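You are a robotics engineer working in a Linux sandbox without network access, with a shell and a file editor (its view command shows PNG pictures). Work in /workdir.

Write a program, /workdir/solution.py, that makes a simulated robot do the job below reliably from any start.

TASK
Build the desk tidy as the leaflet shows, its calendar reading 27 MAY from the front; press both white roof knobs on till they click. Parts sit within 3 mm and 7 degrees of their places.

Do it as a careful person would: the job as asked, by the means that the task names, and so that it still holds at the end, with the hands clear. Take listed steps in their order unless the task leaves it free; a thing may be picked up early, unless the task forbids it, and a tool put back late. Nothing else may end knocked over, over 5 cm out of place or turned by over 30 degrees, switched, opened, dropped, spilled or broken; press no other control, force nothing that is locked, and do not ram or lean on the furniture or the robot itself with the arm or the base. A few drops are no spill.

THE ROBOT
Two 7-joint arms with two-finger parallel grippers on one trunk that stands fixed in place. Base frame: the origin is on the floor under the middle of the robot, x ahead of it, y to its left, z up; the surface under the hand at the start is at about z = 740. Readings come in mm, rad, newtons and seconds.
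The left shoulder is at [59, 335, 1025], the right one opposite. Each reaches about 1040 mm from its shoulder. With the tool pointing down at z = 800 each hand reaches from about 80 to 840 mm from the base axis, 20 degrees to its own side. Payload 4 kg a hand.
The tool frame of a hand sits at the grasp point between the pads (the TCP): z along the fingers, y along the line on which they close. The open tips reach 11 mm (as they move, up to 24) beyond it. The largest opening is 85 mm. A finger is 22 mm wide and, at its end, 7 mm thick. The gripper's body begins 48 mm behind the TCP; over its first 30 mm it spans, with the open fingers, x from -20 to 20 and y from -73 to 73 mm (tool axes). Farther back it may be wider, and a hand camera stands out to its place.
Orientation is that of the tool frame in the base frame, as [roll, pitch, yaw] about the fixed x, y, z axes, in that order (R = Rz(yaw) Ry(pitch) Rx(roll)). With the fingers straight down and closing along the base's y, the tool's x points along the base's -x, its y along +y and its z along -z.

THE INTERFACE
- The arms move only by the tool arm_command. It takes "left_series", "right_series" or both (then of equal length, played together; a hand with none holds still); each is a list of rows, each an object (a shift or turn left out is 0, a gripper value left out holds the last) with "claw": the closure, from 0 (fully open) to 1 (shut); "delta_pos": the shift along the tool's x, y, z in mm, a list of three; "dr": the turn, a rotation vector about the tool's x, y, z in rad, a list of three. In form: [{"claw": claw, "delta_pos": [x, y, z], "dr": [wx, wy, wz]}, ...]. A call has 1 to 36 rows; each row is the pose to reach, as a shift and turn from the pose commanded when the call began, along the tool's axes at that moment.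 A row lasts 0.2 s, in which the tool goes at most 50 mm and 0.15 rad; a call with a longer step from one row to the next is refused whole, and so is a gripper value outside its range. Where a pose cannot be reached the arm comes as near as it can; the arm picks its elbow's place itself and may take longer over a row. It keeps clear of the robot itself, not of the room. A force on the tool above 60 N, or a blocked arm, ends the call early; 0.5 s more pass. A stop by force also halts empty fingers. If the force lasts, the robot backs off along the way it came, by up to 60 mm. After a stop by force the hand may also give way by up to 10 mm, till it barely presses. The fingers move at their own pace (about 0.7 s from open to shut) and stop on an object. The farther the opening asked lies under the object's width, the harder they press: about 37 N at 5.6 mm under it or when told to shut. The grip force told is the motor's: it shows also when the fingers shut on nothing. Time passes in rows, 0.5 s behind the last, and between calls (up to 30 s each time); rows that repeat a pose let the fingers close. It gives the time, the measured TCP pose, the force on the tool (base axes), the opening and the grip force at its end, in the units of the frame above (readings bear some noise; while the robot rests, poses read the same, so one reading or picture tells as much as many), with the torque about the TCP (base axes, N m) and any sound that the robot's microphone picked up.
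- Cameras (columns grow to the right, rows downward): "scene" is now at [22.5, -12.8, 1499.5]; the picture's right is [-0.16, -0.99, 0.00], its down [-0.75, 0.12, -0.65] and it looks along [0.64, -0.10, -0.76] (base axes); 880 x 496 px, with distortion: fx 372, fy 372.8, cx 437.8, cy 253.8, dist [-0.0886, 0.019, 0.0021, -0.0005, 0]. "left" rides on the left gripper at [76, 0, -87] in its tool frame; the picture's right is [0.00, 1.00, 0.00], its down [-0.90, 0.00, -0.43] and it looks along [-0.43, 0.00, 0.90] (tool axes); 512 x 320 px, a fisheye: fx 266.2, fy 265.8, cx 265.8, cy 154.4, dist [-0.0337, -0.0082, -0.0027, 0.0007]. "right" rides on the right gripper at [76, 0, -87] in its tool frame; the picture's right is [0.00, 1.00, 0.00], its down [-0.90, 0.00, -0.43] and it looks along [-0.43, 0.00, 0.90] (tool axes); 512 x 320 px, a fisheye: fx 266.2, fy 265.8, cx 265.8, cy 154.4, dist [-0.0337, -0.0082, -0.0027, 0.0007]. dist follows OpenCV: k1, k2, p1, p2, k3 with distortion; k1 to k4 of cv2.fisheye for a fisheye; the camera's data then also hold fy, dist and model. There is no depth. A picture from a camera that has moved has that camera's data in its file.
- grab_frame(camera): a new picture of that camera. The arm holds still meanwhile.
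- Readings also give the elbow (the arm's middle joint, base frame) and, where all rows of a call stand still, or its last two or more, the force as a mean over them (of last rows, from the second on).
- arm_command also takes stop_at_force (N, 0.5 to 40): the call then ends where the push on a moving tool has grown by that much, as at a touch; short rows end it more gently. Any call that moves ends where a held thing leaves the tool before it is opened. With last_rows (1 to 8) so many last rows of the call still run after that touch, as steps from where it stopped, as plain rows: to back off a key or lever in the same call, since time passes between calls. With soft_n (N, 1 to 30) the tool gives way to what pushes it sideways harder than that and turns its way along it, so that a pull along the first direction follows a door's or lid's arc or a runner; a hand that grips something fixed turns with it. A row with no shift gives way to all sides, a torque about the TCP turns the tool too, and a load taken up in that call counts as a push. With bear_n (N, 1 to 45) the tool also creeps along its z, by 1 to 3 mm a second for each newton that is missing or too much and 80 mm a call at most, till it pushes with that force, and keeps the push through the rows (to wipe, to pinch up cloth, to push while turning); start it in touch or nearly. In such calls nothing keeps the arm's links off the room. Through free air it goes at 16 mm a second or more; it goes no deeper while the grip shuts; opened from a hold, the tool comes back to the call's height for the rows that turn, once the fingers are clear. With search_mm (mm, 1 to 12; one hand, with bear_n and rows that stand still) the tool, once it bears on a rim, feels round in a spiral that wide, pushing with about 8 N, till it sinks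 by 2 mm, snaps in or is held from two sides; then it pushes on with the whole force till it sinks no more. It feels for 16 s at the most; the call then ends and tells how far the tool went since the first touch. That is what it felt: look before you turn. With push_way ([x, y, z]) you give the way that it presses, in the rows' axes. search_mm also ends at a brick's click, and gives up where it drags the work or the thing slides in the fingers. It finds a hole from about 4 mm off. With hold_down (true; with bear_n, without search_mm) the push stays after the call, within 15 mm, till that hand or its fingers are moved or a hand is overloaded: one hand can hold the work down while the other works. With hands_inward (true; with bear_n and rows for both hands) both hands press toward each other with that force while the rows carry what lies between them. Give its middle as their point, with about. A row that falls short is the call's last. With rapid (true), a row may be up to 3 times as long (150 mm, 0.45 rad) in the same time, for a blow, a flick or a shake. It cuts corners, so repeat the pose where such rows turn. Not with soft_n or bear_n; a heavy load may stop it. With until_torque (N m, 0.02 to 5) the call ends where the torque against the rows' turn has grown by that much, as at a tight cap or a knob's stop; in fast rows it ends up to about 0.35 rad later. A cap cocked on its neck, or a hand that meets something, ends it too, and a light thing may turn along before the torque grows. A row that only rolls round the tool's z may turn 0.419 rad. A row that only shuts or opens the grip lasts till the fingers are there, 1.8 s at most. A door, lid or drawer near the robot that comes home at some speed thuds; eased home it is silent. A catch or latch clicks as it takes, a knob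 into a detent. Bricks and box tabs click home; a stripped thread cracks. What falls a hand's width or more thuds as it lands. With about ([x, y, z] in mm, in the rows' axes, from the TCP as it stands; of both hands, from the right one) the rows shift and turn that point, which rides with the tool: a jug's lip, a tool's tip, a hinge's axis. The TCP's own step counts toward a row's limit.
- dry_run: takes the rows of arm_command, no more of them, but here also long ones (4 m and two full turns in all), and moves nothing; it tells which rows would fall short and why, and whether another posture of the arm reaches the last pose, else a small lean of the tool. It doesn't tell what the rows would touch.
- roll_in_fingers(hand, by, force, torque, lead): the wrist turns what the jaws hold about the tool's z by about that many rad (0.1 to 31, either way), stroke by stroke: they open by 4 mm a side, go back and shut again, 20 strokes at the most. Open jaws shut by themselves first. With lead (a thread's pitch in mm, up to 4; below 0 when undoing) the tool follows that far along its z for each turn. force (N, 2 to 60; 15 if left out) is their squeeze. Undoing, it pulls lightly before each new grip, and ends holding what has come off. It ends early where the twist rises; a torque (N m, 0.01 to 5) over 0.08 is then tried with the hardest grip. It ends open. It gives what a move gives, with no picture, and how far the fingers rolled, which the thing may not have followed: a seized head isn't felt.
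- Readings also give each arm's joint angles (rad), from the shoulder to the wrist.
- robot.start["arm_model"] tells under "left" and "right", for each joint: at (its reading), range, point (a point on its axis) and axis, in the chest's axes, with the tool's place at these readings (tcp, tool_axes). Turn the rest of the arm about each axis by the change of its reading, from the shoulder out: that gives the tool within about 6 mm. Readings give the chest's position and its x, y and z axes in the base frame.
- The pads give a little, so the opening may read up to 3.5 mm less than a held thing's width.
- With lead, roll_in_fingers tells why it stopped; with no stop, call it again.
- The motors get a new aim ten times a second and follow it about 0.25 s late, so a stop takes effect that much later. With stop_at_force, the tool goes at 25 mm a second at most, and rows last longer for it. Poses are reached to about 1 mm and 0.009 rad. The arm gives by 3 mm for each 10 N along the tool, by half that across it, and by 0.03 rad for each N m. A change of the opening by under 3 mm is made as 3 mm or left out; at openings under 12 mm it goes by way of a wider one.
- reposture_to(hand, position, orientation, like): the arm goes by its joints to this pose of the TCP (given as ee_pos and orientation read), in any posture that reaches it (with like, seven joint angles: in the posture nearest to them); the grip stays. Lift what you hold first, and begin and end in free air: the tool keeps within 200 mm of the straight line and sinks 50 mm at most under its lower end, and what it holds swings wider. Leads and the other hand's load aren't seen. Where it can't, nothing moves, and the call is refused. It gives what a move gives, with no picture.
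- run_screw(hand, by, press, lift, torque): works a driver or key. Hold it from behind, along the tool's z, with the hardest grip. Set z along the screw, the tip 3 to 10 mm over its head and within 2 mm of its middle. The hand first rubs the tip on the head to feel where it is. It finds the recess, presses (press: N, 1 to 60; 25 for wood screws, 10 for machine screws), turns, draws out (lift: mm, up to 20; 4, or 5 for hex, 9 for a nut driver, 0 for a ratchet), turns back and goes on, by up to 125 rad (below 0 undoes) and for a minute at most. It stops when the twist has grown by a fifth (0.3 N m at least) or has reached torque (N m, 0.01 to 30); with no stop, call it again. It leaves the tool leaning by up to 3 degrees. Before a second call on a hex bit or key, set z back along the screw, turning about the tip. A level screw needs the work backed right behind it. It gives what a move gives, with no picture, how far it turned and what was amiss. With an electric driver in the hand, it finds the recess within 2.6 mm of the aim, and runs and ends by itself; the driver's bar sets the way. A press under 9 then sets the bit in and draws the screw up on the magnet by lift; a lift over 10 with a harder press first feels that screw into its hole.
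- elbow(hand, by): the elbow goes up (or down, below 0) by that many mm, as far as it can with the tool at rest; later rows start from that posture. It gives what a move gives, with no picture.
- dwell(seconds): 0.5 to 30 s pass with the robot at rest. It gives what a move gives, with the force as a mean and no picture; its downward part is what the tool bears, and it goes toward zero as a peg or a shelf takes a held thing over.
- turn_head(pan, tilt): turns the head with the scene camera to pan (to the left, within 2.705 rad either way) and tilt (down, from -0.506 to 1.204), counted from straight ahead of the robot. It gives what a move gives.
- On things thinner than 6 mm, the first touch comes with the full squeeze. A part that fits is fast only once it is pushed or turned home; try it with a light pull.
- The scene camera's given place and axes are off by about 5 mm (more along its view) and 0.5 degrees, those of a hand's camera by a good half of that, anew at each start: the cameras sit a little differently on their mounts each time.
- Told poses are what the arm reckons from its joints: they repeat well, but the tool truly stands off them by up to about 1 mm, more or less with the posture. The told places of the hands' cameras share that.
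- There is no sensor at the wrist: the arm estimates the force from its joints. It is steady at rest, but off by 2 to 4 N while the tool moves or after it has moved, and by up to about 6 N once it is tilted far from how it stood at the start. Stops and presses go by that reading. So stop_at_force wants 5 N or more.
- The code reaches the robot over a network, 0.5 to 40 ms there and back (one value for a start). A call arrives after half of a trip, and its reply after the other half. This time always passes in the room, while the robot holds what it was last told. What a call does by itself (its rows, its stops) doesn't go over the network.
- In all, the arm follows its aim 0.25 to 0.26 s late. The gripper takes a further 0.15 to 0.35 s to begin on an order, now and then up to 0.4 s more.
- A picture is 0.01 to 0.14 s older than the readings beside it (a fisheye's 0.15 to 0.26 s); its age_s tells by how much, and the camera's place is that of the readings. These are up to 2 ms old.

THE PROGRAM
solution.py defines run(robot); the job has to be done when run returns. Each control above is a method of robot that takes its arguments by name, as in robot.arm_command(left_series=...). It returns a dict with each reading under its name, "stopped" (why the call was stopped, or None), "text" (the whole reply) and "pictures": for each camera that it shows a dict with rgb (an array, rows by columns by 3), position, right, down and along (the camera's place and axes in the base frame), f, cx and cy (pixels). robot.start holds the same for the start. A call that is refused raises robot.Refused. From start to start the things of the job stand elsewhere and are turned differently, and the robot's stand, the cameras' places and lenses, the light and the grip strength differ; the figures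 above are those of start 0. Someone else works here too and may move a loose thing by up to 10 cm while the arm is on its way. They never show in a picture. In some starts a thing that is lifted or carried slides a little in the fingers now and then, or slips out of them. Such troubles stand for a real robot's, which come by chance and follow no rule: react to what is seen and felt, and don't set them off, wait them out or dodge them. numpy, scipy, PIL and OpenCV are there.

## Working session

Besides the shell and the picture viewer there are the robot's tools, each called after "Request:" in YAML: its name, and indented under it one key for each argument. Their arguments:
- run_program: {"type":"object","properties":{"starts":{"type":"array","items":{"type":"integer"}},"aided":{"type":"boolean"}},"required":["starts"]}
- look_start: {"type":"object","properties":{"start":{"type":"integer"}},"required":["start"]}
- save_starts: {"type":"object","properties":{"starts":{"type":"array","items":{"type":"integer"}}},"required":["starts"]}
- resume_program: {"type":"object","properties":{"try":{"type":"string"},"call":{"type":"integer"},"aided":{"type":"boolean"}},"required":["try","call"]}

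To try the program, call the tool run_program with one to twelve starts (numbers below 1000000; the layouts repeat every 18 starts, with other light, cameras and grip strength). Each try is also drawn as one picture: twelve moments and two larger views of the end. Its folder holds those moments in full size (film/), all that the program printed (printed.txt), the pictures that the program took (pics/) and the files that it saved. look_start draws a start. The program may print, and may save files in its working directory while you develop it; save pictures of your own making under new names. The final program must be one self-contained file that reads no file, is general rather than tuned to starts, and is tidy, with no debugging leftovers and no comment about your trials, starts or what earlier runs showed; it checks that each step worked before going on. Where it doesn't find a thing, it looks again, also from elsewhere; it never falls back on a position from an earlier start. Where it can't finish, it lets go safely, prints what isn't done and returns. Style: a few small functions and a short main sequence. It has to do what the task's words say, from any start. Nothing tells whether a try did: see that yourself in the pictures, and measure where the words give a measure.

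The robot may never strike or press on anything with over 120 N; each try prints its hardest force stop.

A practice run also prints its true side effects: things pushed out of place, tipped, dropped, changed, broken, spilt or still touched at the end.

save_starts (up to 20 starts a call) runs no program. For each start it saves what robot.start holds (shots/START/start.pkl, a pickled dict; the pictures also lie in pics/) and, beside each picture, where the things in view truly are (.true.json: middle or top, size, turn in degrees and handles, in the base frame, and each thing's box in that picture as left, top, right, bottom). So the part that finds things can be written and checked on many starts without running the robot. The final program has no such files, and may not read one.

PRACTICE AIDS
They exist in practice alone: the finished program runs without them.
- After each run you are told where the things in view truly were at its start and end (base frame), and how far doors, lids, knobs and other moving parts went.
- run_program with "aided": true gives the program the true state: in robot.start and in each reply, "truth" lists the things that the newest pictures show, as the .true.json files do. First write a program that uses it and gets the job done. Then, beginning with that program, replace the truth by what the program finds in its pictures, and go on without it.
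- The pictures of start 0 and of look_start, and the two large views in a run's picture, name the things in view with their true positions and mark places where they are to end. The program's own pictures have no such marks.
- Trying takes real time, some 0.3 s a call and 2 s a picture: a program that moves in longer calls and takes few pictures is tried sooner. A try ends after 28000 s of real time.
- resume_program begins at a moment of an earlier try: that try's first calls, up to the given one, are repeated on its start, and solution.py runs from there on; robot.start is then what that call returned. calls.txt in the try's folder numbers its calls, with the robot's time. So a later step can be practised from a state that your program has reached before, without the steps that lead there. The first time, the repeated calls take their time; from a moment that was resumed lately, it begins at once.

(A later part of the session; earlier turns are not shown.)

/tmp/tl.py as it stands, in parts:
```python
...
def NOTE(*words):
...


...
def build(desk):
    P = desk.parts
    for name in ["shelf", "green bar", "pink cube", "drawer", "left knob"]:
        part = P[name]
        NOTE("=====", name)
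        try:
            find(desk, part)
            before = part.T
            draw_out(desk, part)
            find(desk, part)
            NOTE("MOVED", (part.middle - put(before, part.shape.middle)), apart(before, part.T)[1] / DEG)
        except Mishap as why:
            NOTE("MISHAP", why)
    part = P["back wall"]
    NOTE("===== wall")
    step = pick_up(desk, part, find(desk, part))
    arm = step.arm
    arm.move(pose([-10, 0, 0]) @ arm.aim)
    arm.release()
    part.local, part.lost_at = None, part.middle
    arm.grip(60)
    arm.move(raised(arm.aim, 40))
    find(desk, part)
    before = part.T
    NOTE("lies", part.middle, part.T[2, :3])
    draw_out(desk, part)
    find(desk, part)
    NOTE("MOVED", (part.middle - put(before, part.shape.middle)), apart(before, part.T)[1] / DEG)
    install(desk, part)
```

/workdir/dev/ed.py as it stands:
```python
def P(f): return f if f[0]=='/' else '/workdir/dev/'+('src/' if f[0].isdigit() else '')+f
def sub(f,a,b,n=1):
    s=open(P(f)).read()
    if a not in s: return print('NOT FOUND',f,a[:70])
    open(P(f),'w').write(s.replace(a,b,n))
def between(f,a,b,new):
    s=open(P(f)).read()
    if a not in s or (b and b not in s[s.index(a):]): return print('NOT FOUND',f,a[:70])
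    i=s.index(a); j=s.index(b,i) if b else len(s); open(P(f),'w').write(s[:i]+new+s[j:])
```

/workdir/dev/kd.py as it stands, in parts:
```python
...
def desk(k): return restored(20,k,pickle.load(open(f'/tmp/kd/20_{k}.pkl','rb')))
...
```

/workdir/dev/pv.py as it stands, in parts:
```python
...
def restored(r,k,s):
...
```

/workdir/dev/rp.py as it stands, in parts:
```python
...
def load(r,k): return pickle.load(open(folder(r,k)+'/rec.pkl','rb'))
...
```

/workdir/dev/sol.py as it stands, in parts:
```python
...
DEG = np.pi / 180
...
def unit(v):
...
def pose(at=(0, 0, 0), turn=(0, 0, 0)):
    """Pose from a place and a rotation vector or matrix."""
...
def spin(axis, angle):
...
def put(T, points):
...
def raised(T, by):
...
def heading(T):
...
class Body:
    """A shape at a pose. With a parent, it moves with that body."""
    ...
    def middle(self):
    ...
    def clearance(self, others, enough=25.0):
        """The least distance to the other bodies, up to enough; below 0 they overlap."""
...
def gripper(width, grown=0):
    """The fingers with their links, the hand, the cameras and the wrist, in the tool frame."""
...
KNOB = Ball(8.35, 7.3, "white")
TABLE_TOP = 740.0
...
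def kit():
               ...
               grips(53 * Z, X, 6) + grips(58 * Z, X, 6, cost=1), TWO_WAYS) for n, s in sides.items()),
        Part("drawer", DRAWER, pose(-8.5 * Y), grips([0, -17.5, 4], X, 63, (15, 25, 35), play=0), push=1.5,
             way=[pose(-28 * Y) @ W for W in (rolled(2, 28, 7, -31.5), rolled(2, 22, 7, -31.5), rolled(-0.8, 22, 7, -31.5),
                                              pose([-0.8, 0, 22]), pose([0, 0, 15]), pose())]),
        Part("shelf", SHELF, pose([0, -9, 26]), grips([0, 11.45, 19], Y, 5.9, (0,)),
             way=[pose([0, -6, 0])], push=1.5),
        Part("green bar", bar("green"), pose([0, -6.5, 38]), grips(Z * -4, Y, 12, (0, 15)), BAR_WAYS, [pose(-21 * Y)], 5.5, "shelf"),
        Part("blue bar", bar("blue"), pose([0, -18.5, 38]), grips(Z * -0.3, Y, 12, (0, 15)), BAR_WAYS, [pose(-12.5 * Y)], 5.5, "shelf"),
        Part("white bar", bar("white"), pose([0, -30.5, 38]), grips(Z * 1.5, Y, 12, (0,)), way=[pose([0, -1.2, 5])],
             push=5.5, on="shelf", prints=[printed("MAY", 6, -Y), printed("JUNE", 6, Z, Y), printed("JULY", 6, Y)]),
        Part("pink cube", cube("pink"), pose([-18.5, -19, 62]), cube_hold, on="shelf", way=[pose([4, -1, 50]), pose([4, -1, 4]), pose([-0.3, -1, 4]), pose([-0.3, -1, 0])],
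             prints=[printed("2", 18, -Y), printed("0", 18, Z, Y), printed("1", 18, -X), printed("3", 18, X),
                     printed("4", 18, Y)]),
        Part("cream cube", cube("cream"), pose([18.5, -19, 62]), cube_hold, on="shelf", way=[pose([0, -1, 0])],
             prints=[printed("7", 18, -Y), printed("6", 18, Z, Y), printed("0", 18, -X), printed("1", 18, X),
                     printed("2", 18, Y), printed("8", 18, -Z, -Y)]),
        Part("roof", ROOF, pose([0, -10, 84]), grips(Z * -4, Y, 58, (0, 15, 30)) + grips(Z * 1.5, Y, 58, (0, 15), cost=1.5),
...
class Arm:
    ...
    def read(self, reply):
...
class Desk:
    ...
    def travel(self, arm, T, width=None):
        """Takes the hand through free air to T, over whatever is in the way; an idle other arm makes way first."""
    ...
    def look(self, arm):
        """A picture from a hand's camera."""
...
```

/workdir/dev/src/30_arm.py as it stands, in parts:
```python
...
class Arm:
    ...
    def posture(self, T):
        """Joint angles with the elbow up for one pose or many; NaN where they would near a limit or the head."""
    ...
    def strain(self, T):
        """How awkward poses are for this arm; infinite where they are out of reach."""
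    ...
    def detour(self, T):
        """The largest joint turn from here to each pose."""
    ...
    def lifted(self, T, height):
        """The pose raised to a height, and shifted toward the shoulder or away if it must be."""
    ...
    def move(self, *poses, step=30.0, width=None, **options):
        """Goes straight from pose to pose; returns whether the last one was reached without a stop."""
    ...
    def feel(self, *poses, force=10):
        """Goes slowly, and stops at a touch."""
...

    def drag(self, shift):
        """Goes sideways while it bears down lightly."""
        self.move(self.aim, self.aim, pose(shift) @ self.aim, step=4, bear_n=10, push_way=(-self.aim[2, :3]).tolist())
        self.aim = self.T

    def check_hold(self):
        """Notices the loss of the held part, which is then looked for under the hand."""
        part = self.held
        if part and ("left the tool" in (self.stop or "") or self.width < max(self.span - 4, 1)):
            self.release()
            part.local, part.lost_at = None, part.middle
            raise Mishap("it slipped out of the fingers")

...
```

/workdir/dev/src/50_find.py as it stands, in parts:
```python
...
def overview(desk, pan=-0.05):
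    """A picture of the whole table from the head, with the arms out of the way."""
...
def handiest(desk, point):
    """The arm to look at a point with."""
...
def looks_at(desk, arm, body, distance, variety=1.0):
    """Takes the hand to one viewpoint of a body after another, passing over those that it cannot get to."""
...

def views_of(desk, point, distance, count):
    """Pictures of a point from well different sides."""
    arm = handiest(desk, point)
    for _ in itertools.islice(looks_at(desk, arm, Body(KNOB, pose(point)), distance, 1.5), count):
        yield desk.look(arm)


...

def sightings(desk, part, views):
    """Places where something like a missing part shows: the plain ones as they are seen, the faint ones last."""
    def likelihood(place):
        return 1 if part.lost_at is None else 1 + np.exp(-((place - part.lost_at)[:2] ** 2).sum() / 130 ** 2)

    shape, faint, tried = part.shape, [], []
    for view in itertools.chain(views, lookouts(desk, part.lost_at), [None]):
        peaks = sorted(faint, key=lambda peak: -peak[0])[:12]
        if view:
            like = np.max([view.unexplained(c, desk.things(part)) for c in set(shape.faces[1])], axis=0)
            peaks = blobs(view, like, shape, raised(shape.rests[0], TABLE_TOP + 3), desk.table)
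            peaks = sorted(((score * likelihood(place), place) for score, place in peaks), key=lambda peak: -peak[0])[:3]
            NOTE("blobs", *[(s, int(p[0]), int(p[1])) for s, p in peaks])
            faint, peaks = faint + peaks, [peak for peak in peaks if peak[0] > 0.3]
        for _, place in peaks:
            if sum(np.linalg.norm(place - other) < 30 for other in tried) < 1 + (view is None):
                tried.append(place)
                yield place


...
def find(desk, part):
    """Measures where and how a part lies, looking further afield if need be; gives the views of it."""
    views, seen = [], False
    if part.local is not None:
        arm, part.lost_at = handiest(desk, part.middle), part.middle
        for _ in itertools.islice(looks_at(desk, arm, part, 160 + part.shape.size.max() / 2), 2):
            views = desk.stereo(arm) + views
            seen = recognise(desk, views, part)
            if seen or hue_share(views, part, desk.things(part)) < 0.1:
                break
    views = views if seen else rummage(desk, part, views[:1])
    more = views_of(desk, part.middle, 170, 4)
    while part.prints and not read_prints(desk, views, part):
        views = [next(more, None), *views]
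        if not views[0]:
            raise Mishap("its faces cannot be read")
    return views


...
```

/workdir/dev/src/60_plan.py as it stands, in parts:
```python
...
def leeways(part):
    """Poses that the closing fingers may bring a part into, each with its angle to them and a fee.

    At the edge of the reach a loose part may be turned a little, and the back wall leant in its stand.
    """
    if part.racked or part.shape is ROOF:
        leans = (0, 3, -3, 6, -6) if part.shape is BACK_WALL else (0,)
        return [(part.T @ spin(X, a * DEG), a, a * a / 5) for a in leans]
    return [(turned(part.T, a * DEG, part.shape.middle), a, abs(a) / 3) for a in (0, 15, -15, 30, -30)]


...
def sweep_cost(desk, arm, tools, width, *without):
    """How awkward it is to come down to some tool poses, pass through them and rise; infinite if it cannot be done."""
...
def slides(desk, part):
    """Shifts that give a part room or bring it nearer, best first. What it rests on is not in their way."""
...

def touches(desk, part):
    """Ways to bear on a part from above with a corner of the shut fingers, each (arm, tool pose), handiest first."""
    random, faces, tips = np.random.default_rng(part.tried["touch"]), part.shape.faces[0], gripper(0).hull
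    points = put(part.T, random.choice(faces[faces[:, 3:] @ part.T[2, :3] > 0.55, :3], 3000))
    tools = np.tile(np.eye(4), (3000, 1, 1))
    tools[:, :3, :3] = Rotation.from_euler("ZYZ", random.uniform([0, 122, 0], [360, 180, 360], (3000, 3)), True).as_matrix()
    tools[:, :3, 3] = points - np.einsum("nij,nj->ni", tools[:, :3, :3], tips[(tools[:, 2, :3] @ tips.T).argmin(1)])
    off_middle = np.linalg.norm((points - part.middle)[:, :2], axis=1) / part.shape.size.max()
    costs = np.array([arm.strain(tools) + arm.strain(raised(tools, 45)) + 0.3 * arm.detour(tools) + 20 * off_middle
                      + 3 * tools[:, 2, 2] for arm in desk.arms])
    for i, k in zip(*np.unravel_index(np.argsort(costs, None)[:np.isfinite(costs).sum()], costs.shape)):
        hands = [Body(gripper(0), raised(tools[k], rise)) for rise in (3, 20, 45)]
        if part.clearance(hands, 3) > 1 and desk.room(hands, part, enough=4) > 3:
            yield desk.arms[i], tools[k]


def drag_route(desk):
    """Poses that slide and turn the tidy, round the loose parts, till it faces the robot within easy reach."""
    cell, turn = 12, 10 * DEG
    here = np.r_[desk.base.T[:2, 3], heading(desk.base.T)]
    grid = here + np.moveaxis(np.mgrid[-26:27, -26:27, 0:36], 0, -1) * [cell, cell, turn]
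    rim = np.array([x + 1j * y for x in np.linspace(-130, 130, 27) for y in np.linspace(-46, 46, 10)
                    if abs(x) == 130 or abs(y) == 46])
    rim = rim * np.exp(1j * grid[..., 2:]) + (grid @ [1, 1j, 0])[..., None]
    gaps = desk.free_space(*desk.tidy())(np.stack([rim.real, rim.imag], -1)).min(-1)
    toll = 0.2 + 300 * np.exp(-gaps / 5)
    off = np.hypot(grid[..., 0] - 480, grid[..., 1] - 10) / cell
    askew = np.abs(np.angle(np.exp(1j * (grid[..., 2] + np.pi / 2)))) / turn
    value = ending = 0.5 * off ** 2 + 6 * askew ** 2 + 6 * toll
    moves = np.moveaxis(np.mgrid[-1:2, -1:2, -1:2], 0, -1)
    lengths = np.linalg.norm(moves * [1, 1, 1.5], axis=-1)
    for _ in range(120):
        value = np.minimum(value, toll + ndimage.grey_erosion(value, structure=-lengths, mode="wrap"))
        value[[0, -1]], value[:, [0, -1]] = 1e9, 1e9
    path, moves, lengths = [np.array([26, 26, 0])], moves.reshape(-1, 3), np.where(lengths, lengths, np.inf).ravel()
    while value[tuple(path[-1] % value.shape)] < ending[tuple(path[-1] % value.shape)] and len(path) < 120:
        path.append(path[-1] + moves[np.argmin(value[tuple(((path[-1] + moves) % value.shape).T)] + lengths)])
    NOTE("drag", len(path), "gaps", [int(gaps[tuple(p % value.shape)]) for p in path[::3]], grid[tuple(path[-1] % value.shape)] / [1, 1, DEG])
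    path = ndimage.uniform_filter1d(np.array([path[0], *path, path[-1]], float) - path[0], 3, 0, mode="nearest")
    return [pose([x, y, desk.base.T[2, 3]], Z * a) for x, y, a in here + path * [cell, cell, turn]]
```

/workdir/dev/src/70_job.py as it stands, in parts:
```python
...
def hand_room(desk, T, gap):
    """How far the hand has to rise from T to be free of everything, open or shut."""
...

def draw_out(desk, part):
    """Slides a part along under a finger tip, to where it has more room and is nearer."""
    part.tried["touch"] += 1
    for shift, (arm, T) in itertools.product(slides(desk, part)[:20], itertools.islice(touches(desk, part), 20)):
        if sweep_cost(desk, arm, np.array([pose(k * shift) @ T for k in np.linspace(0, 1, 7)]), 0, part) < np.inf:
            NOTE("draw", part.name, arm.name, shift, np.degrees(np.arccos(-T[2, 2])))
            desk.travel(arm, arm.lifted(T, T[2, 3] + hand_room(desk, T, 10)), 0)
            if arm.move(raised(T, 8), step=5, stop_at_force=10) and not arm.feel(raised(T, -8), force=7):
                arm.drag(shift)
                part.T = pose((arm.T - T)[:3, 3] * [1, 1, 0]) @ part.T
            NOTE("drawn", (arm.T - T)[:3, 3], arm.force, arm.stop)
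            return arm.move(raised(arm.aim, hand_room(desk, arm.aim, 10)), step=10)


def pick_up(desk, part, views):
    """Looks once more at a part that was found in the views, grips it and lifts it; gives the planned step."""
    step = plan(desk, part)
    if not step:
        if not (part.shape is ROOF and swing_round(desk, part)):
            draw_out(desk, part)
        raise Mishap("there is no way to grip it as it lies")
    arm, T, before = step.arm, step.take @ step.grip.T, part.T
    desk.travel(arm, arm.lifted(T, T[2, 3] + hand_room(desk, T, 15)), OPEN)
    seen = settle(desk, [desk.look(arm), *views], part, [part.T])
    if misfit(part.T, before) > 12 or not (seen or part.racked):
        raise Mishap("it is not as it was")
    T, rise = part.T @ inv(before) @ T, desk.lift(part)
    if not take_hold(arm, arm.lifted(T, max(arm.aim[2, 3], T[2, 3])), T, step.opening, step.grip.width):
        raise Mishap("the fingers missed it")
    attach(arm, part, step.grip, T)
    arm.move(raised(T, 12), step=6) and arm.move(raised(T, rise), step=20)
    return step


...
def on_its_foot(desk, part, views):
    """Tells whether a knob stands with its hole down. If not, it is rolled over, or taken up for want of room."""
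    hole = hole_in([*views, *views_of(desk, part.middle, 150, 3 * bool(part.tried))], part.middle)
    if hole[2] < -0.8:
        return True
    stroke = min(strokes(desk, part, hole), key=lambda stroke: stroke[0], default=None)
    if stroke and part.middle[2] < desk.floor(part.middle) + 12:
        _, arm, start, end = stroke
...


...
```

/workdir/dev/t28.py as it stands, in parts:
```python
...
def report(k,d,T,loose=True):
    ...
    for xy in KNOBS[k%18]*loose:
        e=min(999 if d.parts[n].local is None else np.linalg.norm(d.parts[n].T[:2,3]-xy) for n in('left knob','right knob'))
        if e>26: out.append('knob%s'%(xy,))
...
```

```bash
cd /workdir/dev; python3 - <<'E'
from ed import *
between('60_plan.py','def touches(','def drag_route(','''def touches(desk, part, way, shift):
    """Ways to meet a part with the shut fingers from a direction and then shift it, each (arm, first tool pose)."""
    def is_clear(T):
        return part.clearance([Body(gripper(0), raised(T, rise)) for rise in (0, 15, 40)], 4) > 3

    random, tips = np.random.default_rng(part.tried["touch"]), gripper(0).hull
    tools = np.tile(pose([*part.middle[:2], put(part.T, part.shape.hull)[:, 2].min() + 4]), (400, 1, 1))
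    tools[:, :3, :3] = Rotation.from_euler("ZYZ", random.uniform([0, 122, 0], [360, 180, 360], (400, 3)), True).as_matrix()
    tools[:, :3, 3] -= np.einsum("nij,nj->ni", tools[:, :3, :3], tips[(tools[:, 2, :3] @ tips.T).argmin(1)])
    costs = np.array([arm.strain(pose(-40 * way) @ tools) + arm.strain(raised(tools, 45)) + 0.3 * arm.detour(tools)
                      + random.uniform(0, 3, 400) + 3 * tools[:, 2, 2] for arm in desk.arms])
    for i, k in zip(*np.unravel_index(np.argsort(costs, None)[:25], costs.shape)):
        T = next(filter(is_clear, (pose(-way * back) @ tools[k] for back in itertools.count(0, 3))))
        if sweep_cost(desk, desk.arms[i], np.array([raised(T, 30), T, *between(T, pose(shift) @ T, 6)]), 0, part) < np.inf:
            yield desk.arms[i], T


''')
between('70_job.py','def draw_out(','def pick_up(','''def draw_out(desk, part):
    """Moves a part to where it has more room and is nearer: pushed from behind, or else drawn under a finger tip."""
    part.tried["touch"] += 1
    for on_top, shift in itertools.product((False, True) if part.tried["touch"] % 3 else (True, False), slides(desk, part)[:12]):
        for arm, T in touches(desk, part, -Z if on_top else unit(shift), shift):
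            NOTE("draw", part.name, arm.name, on_top, shift, np.degrees(np.arccos(-T[2, 2])))
            desk.travel(arm, arm.lifted(T, T[2, 3] + hand_room(desk, T, 10)), 0)
            if arm.move(T, step=5, stop_at_force=10):
                arm.drag(shift) if on_top else arm.move(pose(shift) @ T, step=5, stop_at_force=12)
                part.T = pose((arm.T - T)[:3, 3] * [1, 1, 0]) @ part.T
            NOTE("drawn", (arm.T - T)[:3, 3], arm.force, arm.stop)
            return arm.move(raised(arm.aim, hand_room(desk, arm.aim, 10)), step=10)


''')
between('30_arm.py','    def drag(','    def check_hold(','''    def drag(self, shift):
        """Goes down till it touches, and then sideways while it bears down lightly."""
        self.feel(raised(self.aim, -14), force=7)
        self.move(self.aim, self.aim, pose(shift) @ self.aim, step=4, bear_n=10, push_way=(-self.aim[2, :3]).tolist())
        self.aim = self.T

''')
sub('x3.py','''    arm.move(pose([-10, 0, 0]) @ arm.aim)
''','''    arm.move(pose([12, 0, 0]) @ arm.aim, pose([12, 0, 0]) @ arm.aim @ pose(15 * Z) @ pose(turn=arm.aim[:3, :3].T @ Y * 0.35) @ pose(-15 * Z))
''')
sub('x3.py','["shelf", "green bar", "pink cube", "drawer", "left knob"]','["green bar", "pink cube", "left knob"]')
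E
cat tail.py x3.py > /tmp/tl.py; ./build.sh /tmp/tl.py; cat > t35.py <<'E'
from t28 import *
import time
sol.NOTE=lambda *w: print(*w)
d=pv.restored(0,67%18,pickle.load(open('/tmp/fu/all67.pkl','rb')))
for a in d.arms: a.aim=a.T=a.rest; a.q=a.posture(a.rest)
w=d.parts['back wall']; S=d.stand.T; print(S[:3,3],heading(S)/DEG,d.leaflet.T[:3,3])
w.T=S@pose([0,14,3.5])@spin(X,-np.pi/2-0.16); print(w.middle,put(w.T,w.shape.hull)[:,2].min(),w.clearance([d.stand]),w.clearance([d.leaflet]))
for p in [w,d.parts['green bar'],d.parts['white bar'],d.parts['right knob'],d.parts['shelf']]:
    t=time.time(); sl=slides(d,p); print(p.name,p.middle,len(sl),np.array(sl[:5])[:,:2].round().tolist(),'%.1fs'%(time.time()-t))
    for top in (0,1):
        t=time.time()
        r=next(((s,a.name,T[:3,3],T[:3,2]) for s in sl[:12] for a,T in touches(d,p,-Z if top else unit(s),s)),None); print('  ',top,r,'%.1fs'%(time.time()-t))
E
python3 t35.py
```

```text
[769.44  86.49 752.01] -88.98409129500293 [878.04  63.99 740.  ]
[814.04  87.29 750.57] 741.3994393602919 -1.7751594007847062 20.510578828684743
back wall [814.04  87.29 750.57] 25 [[-85.0, 31.0], [-45.0, 78.0], [-60.0, 0.0], [-56.0, 21.0], [-85.0, -31.0]] 0.2s
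   0 (array([-45.  ,  77.94,   0.  ]), 'left', array([861.93,  -6.82, 771.59]), array([ 0.36, -0.52, -0.77])) 0.4s
   1 (array([-84.57,  30.78,   0.  ]), 'right', array([808.51,  92.72, 783.62]), array([ 0.59,  0.06, -0.8 ])) 0.0s
green bar [463.41  61.5  746.  ] 54 [[16.0, 89.0], [-16.0, 89.0], [45.0, 78.0], [-45.0, 78.0], [10.0, 59.0]] 0.2s
   0 (array([15.63, 88.63,  0.  ]), 'left', array([447.05,  31.5 , 769.07]), array([-0.08,  0.05, -1.  ])) 0.0s
   1 (array([15.63, 88.63,  0.  ]), 'right', array([464.88,  71.04, 781.58]), array([ 0.05,  0.13, -0.99])) 0.0s
white bar [ 830.78 -263.42  752.  ] 42 [[-90.0, 0.0], [-85.0, -31.0], [-69.0, -58.0], [-56.0, -21.0], [-46.0, -39.0]] 0.2s
   0 (array([-90.,   0.,   0.]), 'right', array([ 853.87, -272.7 ,  775.63]), array([ 0.33,  0.06, -0.94])) 0.0s
   1 (array([-90.,   0.,   0.]), 'right', array([ 835.07, -269.99,  788.19]), array([ 0.28,  0.01, -0.96])) 0.0s
right knob [ 935.89 -252.81  747.3 ] 51 [[-69.0, -58.0], [-46.0, -39.0], [-45.0, -78.0], [-69.0, 58.0], [-30.0, 0.0]] 0.1s
   0 (array([-68.94, -57.85,   0.  ]), 'right', array([ 941.85, -237.73,  769.17]), array([ 0.59,  0.06, -0.8 ])) 0.0s
   1 (array([-68.94, -57.85,   0.  ]), 'right', array([ 930.36, -247.38,  781.17]), array([ 0.59,  0.06, -0.8 ])) 0.0s
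shelf [ 494.35 -251.36  757.  ] 46 [[-15.0, 26.0], [-23.0, 19.0], [-5.0, 30.0], [-28.0, 10.0], [5.0, 30.0]] 0.2s
   0 (array([-15.  ,  25.98,   0.  ]), 'right', array([ 512.59, -295.31,  769.75]), array([-0.17, -0.13, -0.98])) 0.0s
   1 (array([-15.  ,  25.98,   0.  ]), 'right', array([ 485.59, -248.55,  802.75]), array([-0.17, -0.13, -0.98])) 0.0s
```

Request:
run_program:
  starts: [67,22]
  aided: true

```text
start 67: the program ran to its end; ended at 505 s after 254 calls; force stops 0; side effects: none; picture: runs/026_start67/film.png
truly, at the start (base frame, mm): desk tidy base middle [629.0, 85.0, 746.0], turned 93.0 degrees; tidy back wall middle [763.0, 77.0, 783.0], turned -89.0 degrees; tall inner wall middle [698.0, 402.0, 798.0], turned -104.0 degrees; tall inner wall middle [668.0, 279.0, 798.0], turned -104.0 degrees; end wall middle [720.0, 490.0, 783.0], turned -104.0 degrees; end wall middle [688.0, 362.0, 783.0], turned -104.0 degrees; front panel middle [623.0, 482.0, 779.0], turned 76.0 degrees; front panel middle [599.0, 385.0, 779.0], turned -104.0 degrees; pen divider middle [678.0, 319.0, 779.0], turned -104.0 degrees; pen divider middle [709.0, 447.0, 779.0], turned -104.0 degrees; little drawer middle [717.0, -461.0, 752.0], turned 2.0 degrees; calendar shelf middle [490.0, -256.0, 757.0], turned -7.0 degrees; green month bar middle [461.0, 53.0, 746.0], turned -68.0 degrees; blue month bar middle [395.0, -107.0, 746.0], turned -179.0 degrees; white month bar middle [822.0, -270.0, 752.0], turned -124.0 degrees; pink date cube middle [511.0, -463.0, 758.0], turned -171.0 degrees
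truly, at the end (base frame, mm): desk tidy base middle [629.0, 85.0, 746.0], turned 93.0 degrees; tidy back wall middle [606.0, 83.0, 784.0], turned -87.0 degrees; tall inner wall middle [698.0, 402.0, 798.0], turned -104.0 degrees; tall inner wall middle [668.0, 279.0, 798.0], turned -104.0 degrees; end wall middle [720.0, 490.0, 783.0], turned -104.0 degrees; end wall middle [688.0, 362.0, 783.0], turned -104.0 degrees; front panel middle [623.0, 482.0, 779.0], turned 76.0 degrees; front panel middle [599.0, 385.0, 779.0], turned -104.0 degrees; pen divider middle [678.0, 319.0, 779.0], turned -104.0 degrees; pen divider middle [709.0, 447.0, 779.0], turned -104.0 degrees; little drawer middle [717.0, -461.0, 752.0], turned 2.0 degrees; calendar shelf middle [490.0, -256.0, 757.0], turned -7.0 degrees; green month bar middle [486.0, 104.0, 746.0], turned -28.0 degrees; blue month bar middle [395.0, -107.0, 746.0], turned -179.0 degrees; white month bar middle [822.0, -270.0, 752.0], turned -124.0 degrees; pink date cube middle [496.0, -375.0, 758.0], turned -170.0 degrees
back wall: it slipped out of the fingers

start 22: the program ran to its end; ended at 478 s after 233 calls; force stops 0; side effects: none; picture: runs/026_start22/film.png
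truly, at the start (base frame, mm): desk tidy base middle [624.0, 13.0, 746.0], turned -81.0 degrees; tidy back wall middle [786.0, 60.0, 783.0], turned -78.0 degrees; tall inner wall middle [744.0, 372.0, 798.0], turned -84.0 degrees; tall inner wall middle [759.0, 246.0, 798.0], turned -84.0 degrees; end wall middle [734.0, 462.0, 783.0], turned -84.0 degrees; end wall middle [749.0, 331.0, 783.0], turned -84.0 degrees; front panel middle [646.0, 421.0, 779.0], turned 96.0 degrees; front panel middle [658.0, 322.0, 779.0], turned -84.0 degrees; pen divider middle [754.0, 287.0, 779.0], turned -84.0 degrees; pen divider middle [739.0, 418.0, 779.0], turned -84.0 degrees; little drawer middle [458.0, 14.0, 752.0], turned -85.0 degrees; calendar shelf middle [861.0, -344.0, 761.0], turned 125.0 degrees; green month bar middle [720.0, -215.0, 752.0], turned -112.0 degrees; blue month bar middle [571.0, -247.0, 752.0], turned -152.0 degrees; white month bar middle [689.0, -387.0, 752.0], turned 116.0 degrees; pink date cube middle [777.0, -490.0, 758.0], turned -145.0 degrees
truly, at the end (base frame, mm): desk tidy base middle [624.0, 13.0, 746.0], turned -81.0 degrees; tidy back wall middle [648.0, 17.0, 784.0], turned 99.0 degrees; tall inner wall middle [744.0, 372.0, 798.0], turned -84.0 degrees; tall inner wall middle [759.0, 246.0, 798.0], turned -84.0 degrees; end wall middle [734.0, 462.0, 783.0], turned -84.0 degrees; end wall middle [749.0, 331.0, 783.0], turned -84.0 degrees; front panel middle [646.0, 421.0, 779.0], turned 96.0 degrees; front panel middle [658.0, 322.0, 779.0], turned -84.0 degrees; pen divider middle [754.0, 287.0, 779.0], turned -84.0 degrees; pen divider middle [739.0, 418.0, 779.0], turned -84.0 degrees; little drawer middle [458.0,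 14.0, 752.0], turned -85.0 degrees; calendar shelf middle [861.0, -344.0, 761.0], turned 125.0 degrees; green month bar middle [700.0, -209.0, 752.0], turned -126.0 degrees; blue month bar middle [571.0, -247.0, 752.0], turned -152.0 degrees; white month bar middle [689.0, -387.0, 752.0], turned 116.0 degrees; pink date cube middle [846.0, -512.0, 758.0], turned -144.0 degrees
back wall: the fingers missed it
```

```bash
cd /workdir/runs; for k in 67 22; do grep -E "=====|draw|MOVED|MISHAP|lies|REFUSED|STOP|plan|SITS|CRASH|Error" 026_start$k/log.txt | cut -c1-150; done
```

```text
35@101 ===== green bar
41@106 draw green bar left False [15.63 88.63  0.  ] 7.42
46@126 drawn [15.59 88.84  0.08] [ 0.5 -1.  -0.4] None
63@156 MOVED [23.98 51.5  -0.04] 39.35
63@156 ===== pink cube
72@174 draw pink cube right True [-15.63  88.63   0.  ] 19.80
77@197 drawn [-14.77  88.05  -2.99] [ 0.5 -1.  10. ] None
85@204 MOVED [-14.92  89.54   0.63] 1.36
85@204 ===== left knob
91@212 draw left knob right False [-84.57 -30.78   0.  ] 20.92
96@223 drawn [1.08 0.36 8.54] [-1.3  0.6  2.7] stopped in row 6 (right hand): the force on the tool changed by as much as was asked; the commanded pos
104@231 MOVED [ 0.23 -0.57  0.01] 0.00
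104@231 ===== wall
110@240 plan back wall left slack 0.00 w 6 final True tilts [30. 30.]
135@289 lies [771.3   78.18 791.29] [-0.  0.  1.]
135@289 draw back wall left False [-60.   0.   0.] 34.27
141@308 drawn [-60.15  -0.27   0.1 ] [ 0.2  0.9 -0.1] None
165@351 MOVED [-31.64   2.02 -35.48] 90.45
165@351 ===== back wall
171@361 plan back wall right slack 0.00 w 6 final True tilts [15. 15.]
171@361 plan back wall left slack 0.00 w 70.00 final False tilts [20. 20.]
181@380 STOPPED reposture_to stopped (left hand): the held thing left the tool; the commanded pose is now the measured one
181@380 MISHAP it slipped out of the fingers
194@405 plan back wall right slack 0.00 w 6 final True tilts [15. 15.]
194@405 plan back wall left slack 0.00 w 70.00 final False tilts [20. 20.]
238@481 lower (0,0) 6.77 [-2.3  1.6  0.4] stopped in row 13 (right hand): the force on the tool changed by as much as was asked; the commanded pose no
252@493 SITS back wall 0.85 [-0.16 -0.08 -0.8  -0.54 -0.11  0.03]
37@102 ===== green bar
43@110 draw green bar right False [-68.94 -57.85   0.  ] 19.70
47@120 drawn [-68.64 -58.48  -0.03] [-0.6 -0.4  1.5] None
64@150 MOVED [-20.04   5.5    0.01] 13.57
64@150 ===== pink cube
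79@179 MISHAP its faces cannot be read
79@179 ===== left knob
93@201 draw left knob right False [-15.63  88.63   0.  ] 2.87
97@214 drawn [-15.78  88.37  -0.29] [-1.   1.4  1.1] None
114@240 MOVED [ 7.46 12.32  0.04] 5.34
114@240 ===== wall
120@248 plan back wall left slack 0.00 w 6 final True tilts [29. 30.]
145@298 lies [826.97  73.31 754.46] [-0.03  0.99 -0.16]
145@298 draw back wall left True [-90.   0.   0.] 23.48
150@323 drawn [-87.39  -2.13  -7.12] [ 2.9 -1.2  8.7] None
158@332 MOVED [-62.9   -7.4    2.71] 13.84
158@332 ===== back wall
164@338 plan back wall left slack 0.00 w 6 final True tilts [15. 15.]
164@338 plan back wall right slack 0.00 w 70.00 final False tilts [35. 35.]
173@361 MISHAP the fingers missed it
179@367 plan back wall right slack 0.00 w 6 final True tilts [15. 15.]
179@367 plan back wall left slack 0.00 w 70.00 final False tilts [20. 20.]
190@394 REFUSED reposture_to it found no way there; nothing moved
231@466 SITS back wall 0.78 [-0.1   0.38  0.18  0.08  0.15  0.13]
```

```bash
cd /workdir/runs; sed -n '/===== pink/,/===== left knob/p' 026_start22/log.txt | cut -c1-170; cd ../dev; cat cs2.py; rm -f /tmp/a.png; python3 cs2.py 26 22 64 79 1 4
```

```text
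64@150 ===== pink cube
70@158 settle pink cube 0.13 0.10 0.16 [ 800.19 -509.39  758.  ] [-0. -0.  1.]
70@158 blobs (1.24,846,-510)
73@161 locate 0.65
76@171 locate 0.77
79@179 locate 0.97
79@179 settle pink cube 0.75 0.65 0.57 [ 846.47 -511.82  758.  ] [-1.  0.  0.]
79@179 prints pink cube 1.41 1.33 7
79@179 MISHAP its faces cannot be read
79@179 ===== left knob
# contact sheet of a run's pictures: cs2.py run start from to [step] [cols]
import sys,glob,cv2,numpy as np,os
r,k,a,b=map(int,sys.argv[1:5]); step=int(sys.argv[5]) if len(sys.argv)>5 else 1; cols=int(sys.argv[6]) if len(sys.argv)>6 else 4
fs=sorted((int(os.path.basename(f).split('_')[0]),f) for f in glob.glob(f'/workdir/runs/{r:03d}_start{k}/pics/*.png'))
fs=[(i,f) for i,f in fs if a<=i<=b][::step]; w=1600//cols; h=w*5//8; ims=[]
for i,f in fs[:48]:
    im=cv2.resize(cv2.imread(f),(w,h),interpolation=cv2.INTER_AREA); cv2.putText(im,os.path.basename(f)[:-4],(3,14),0,.5,(0,255,255),1); ims.append(im)
ims+=[np.zeros((h,w,3),np.uint8)]*(-len(ims)%cols)
cv2.imwrite('/tmp/a.png',np.vstack([np.hstack(ims[i:i+cols]) for i in range(0,len(ims),cols)])); print(len(fs))
4
```

View /tmp/a.png

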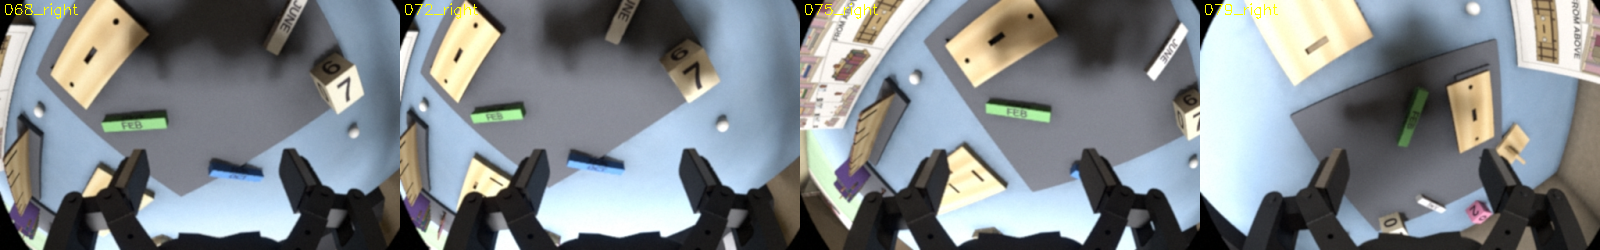

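```bash
cd /workdir/dev; rm -f /tmp/a.png; python3 cs2.py 26 22 80 102 1 3; cat rp.py
```

```text
6
# replay of a recorded run: rp(run, start, upto) -> module, locals of the innermost frames
import sys, pickle, importlib.util, glob, cv2, numpy as np, io, types, os
sys.path.insert(0,'/workdir/dev')
np.set_printoptions(precision=2,suppress=True,linewidth=200)
class Refused(Exception): pass
class Stop(BaseException): pass
def folder(r,k): return f'/workdir/runs/{r:03d}_start{k}'
def load(r,k): return pickle.load(open(folder(r,k)+'/rec.pkl','rb'))
def dec(rep):
    if isinstance(rep,str): return rep
    rep=dict(rep); rep['pictures']={n:dict(p,rgb=cv2.imdecode(np.frombuffer(p['rgb'],np.uint8),1)) for n,p in rep.get('pictures',{}).items()}; return rep
class Replay:
    Refused=Refused
    def __init__(s,r,k,upto):
        s.start,s.rec=load(r,k); s.i=0; s.upto=upto
    def __getattr__(s,name):
        def call(**kw):
            if s.i>=s.upto or s.i>=len(s.rec):
                f=sys._getframe(1); s.frames={}
                while f: s.frames.setdefault(f.f_code.co_name,dict(f.f_locals)); f=f.f_back
                s.next=(name,kw); raise Stop
            n,k0,rep=s.rec[s.i]; s.i+=1
            assert n==name,(s.i,n,name)
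            if isinstance(rep,str): raise Refused(rep)
            return dec(rep)
        return call
def rp(r,k,upto=1e9,own=True,verbose=False):
    spec=importlib.util.spec_from_file_location('runsol',folder(r,k)+'/solution.py' if own else '/workdir/solution.py'); m=importlib.util.module_from_spec(spec); sys.modules['runsol']=m; spec.loader.exec_module(m)
    R=Replay(r,k,upto)
    m.NOTE=lambda *w: print(R.i,*map(m._fmt,w)) if verbose else None
    try: m._run(R)
    except Stop: pass
    return m,R
def module(path,name='runsol'):
    spec=importlib.util.spec_from_file_location(name,path); m=importlib.util.module_from_spec(spec); sys.modules[name]=m; spec.loader.exec_module(m); return m
def at(r,k,name,upto=1e9,own=True,verbose=False):
    """the desk as it was when that part's turn came"""
    m=module(folder(r,k)+'/solution.py' if own else '/workdir/solution.py'); R=Replay(r,k,upto)
    states,old=pickle.load(open(folder(r,k)+'/states.pkl','rb')); n,state=states[name]
    last=[c[2] for c in R.rec[:n] if not isinstance(c[2],str) and 'left_ee_pos' in c[2]][-1]
    fake=types.SimpleNamespace(dwell=lambda seconds:last)
    d=m._restore(fake,state,old[1] if old else R.start); d.robot=R; R.i=n
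    for a in d.arms: a.robot=R
    m.NOTE=lambda *w: print(R.i,*map(m._fmt,w)) if verbose else None
    return m,R,d
def go(m,d,name):
    try: m._install(d,d.parts[name])
    except Stop: pass
    except m.Trouble as e: print('Trouble',e)
def pic(r,k,i,rec={}):
    if (r,k) not in rec: rec[r,k]=load(r,k)[1]
    return list(dec(rec[r,k][i][2])['pictures'].values())[0]
def calls(r,k,a,b,thing='zzz'):
    for i,(n,kw,rep) in list(enumerate(load(r,k)[1]))[a:b]:
        if isinstance(rep,str): print(i,n,'REFUSED',rep,kw); continue
        h=kw.get('hand') or kw.get('camera') or ([x[:-7] for x in kw if x.endswith('_series')] or [''])[0]
        s=''
        if h in('left','right') and h+'_ee_pos' in rep: s='%s %s w%.1f F%s'%(np.array(rep[h+'_ee_pos']),np.degrees(rep[h+'_orientation']).round(1),rep[h+'_grip_width'],np.array(rep[h+'_contact_force']))
        print(i,n,h,len(kw.get(h+'_series',[])) or '',s,(rep.get('stopped') or '')[:14],*[(t['centre'],t['yaw'],t.get('tilt')) for t in rep.get('truth',[]) if thing in t['name']],rep.get('time_s',''))
if __name__=='__main__':
    calls(*map(int,sys.argv[1:5]),*sys.argv[5:])
```

View /tmp/a.png

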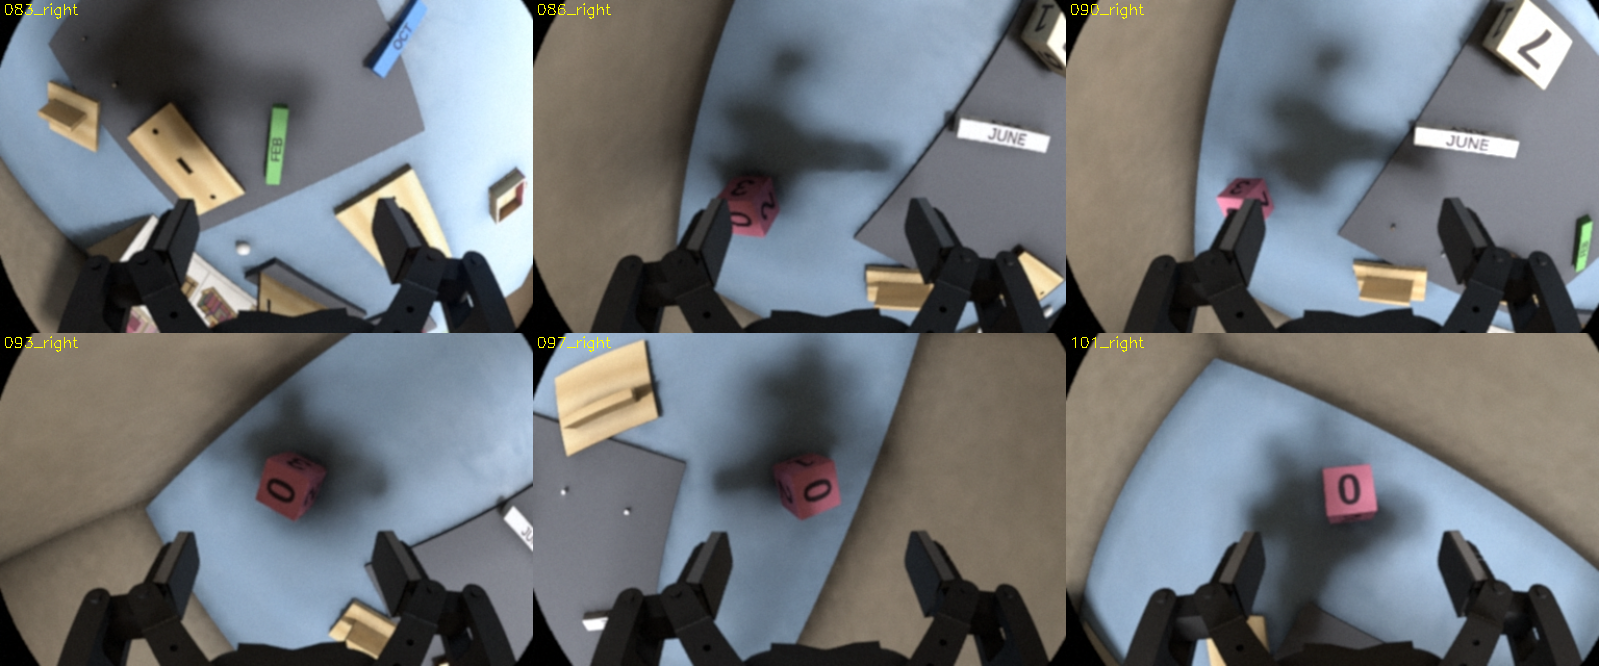

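```bash
cd /workdir/dev; python3 - <<'E'
from ed import *
between('50_find.py','def views_of(','def sightings(','''def views_of(desk, body, distance, count):
    """Pictures of a body, or of a point, from well different sides."""
    body = body if isinstance(body, Body) else Body(KNOB, pose(body))
    arm = handiest(desk, body.middle)
    for _ in itertools.islice(looks_at(desk, arm, body, distance, 1.5), count):
        yield desk.look(arm)


def lookouts(desk, near):
    """Ever wider views of the table: about a point, from the head, then all over with the hands."""
    if near is not None:
        yield from views_of(desk, np.r_[near[:2], TABLE_TOP + 30], 290, 2)
    yield overview(desk)
    for y, x in itertools.product((-450, -230, 0, 230, 450), (-280, -70, 140)):
        yield from views_of(desk, put(desk.table.T, [x, y, 30]), 300, 1)


''')
sub('50_find.py','more = views_of(desk, part.middle, 170, 4)','more = views_of(desk, part, 170, 4)')
sub('70_job.py','*views_of(desk, part.middle, 150, 3 * bool(part.tried))','*views_of(desk, part, 150, 3 * bool(part.tried))')
E
cat > t36.py <<'E'
from rp import *
import re
for f in sorted(glob.glob('/workdir/runs/0*/log.txt')):
    L=open(f).read().split('\n'); rec=None; part=''
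    for l in L:
        if '=====' in l: part=l.split('===== ')[1]
        if 'slipped' in l:
            rec=rec or pickle.load(open(f.replace('log.txt','rec.pkl'),'rb'))[1]; i=int(l.split('@')[0])-1
            n,kw,rep=rec[i]; h=kw.get('hand') or ([x[:-7] for x in kw if x.endswith('_series')] or ['?'])[0]
            if h=='?': print(f[14:26],part,'noticed at',n); continue
            j=max(j for j in range(i+1) if rec[j][1].get(h+'_series',[{}])[-1].get('claw')==1)
            print(f[14:26],part,'| calls since grip',i-j,'dt %.0f'%(rep['time_s']-rec[j][2]['time_s']),'moved',(np.array(rep[h+'_ee_pos'])-rec[j][2][h+'_ee_pos']).round(),n)
E
python3 t36.py
```

```text
014_start0/l left end wall | calls since grip 2 dt 2 moved [-0. -0. 84.] arm_command
014_start12/ left tall wall | calls since grip 2 dt 2 moved [ 0. -0. 93.] arm_command
014_start9/l cream cube | calls since grip 4 dt 6 moved [ 23. -16. 154.] reposture_to
014_start9/l roof | calls since grip 10 dt 12 moved [-283. -100.  272.] reposture_to
014_start9/l roof | calls since grip 32 dt 101 moved [-29. -82. 147.] reposture_to
015_start19/ roof | calls since grip 3 dt 7 moved [-128.  202.   95.] reposture_to
019_start34/ right tall wall | calls since grip 3 dt 3 moved [-0. -1. 85.] reposture_to
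026_start67/ back wall | calls since grip 4 dt 8 moved [-275.  187.  183.] reposture_to
```

View /workdir/runs/020_start43/film.png

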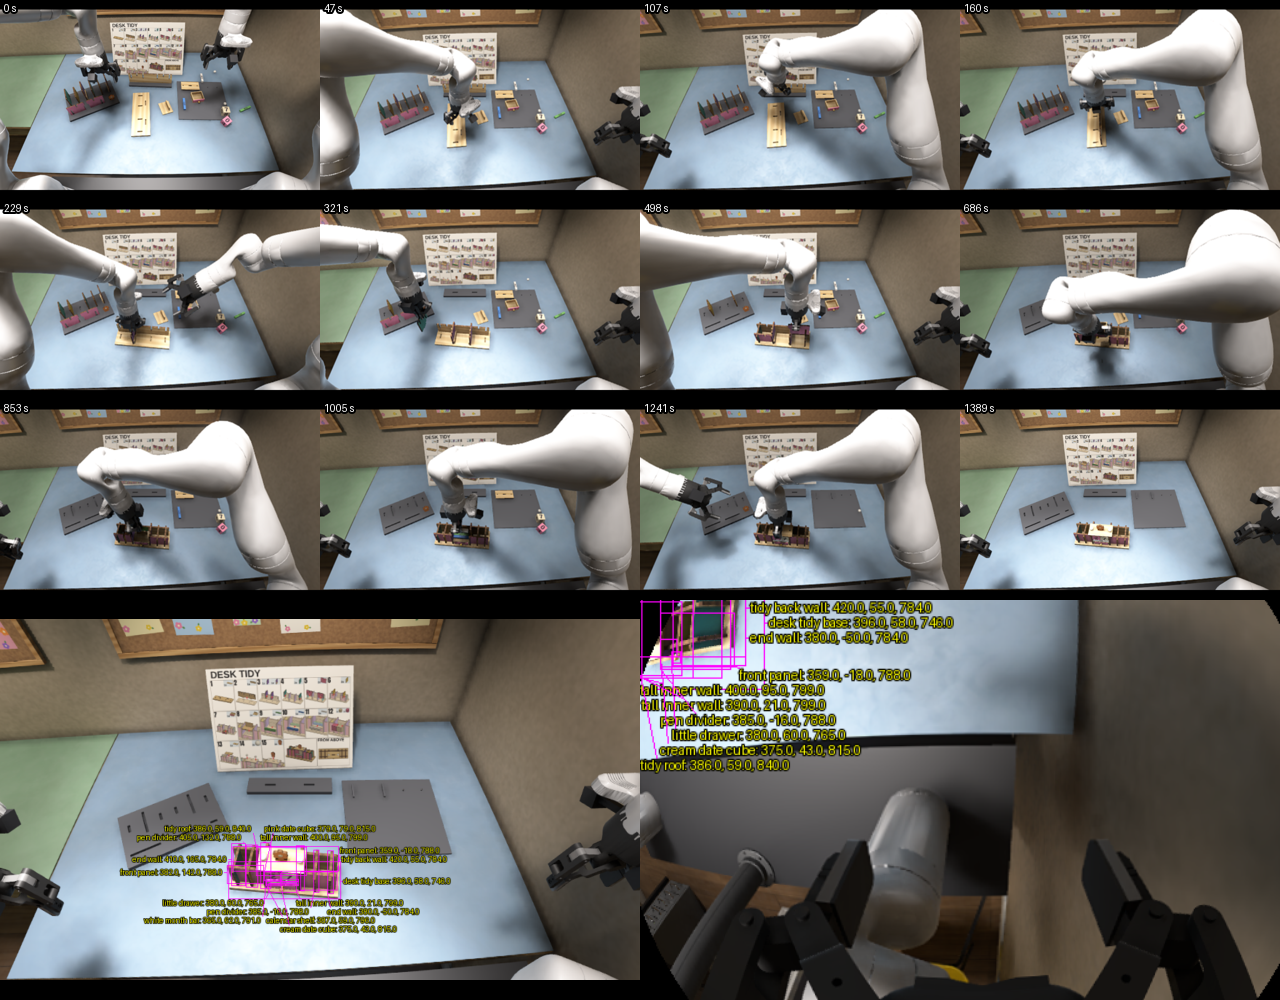

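```bash
cd /workdir/runs/020_start43; ls . film; cat printed.txt; tail -3 calls.txt; grep -c snap calls.txt
```

```text
.:
calls.txt
film
film.png
pics
printed.txt
solution.py

film:
00_0s.png
01_47s.png
02_107s.png
03_160s.png
04_229s.png
05_321s.png
06_498s.png
07_686s.png
08_853s.png
09_1005s.png
10_1241s.png
11_1389s.png
drawer: the fingers missed it
907 1382.1 s grab_frame
908 1386.1 s reposture_to
909 1389.4 s reposture_to
0
```

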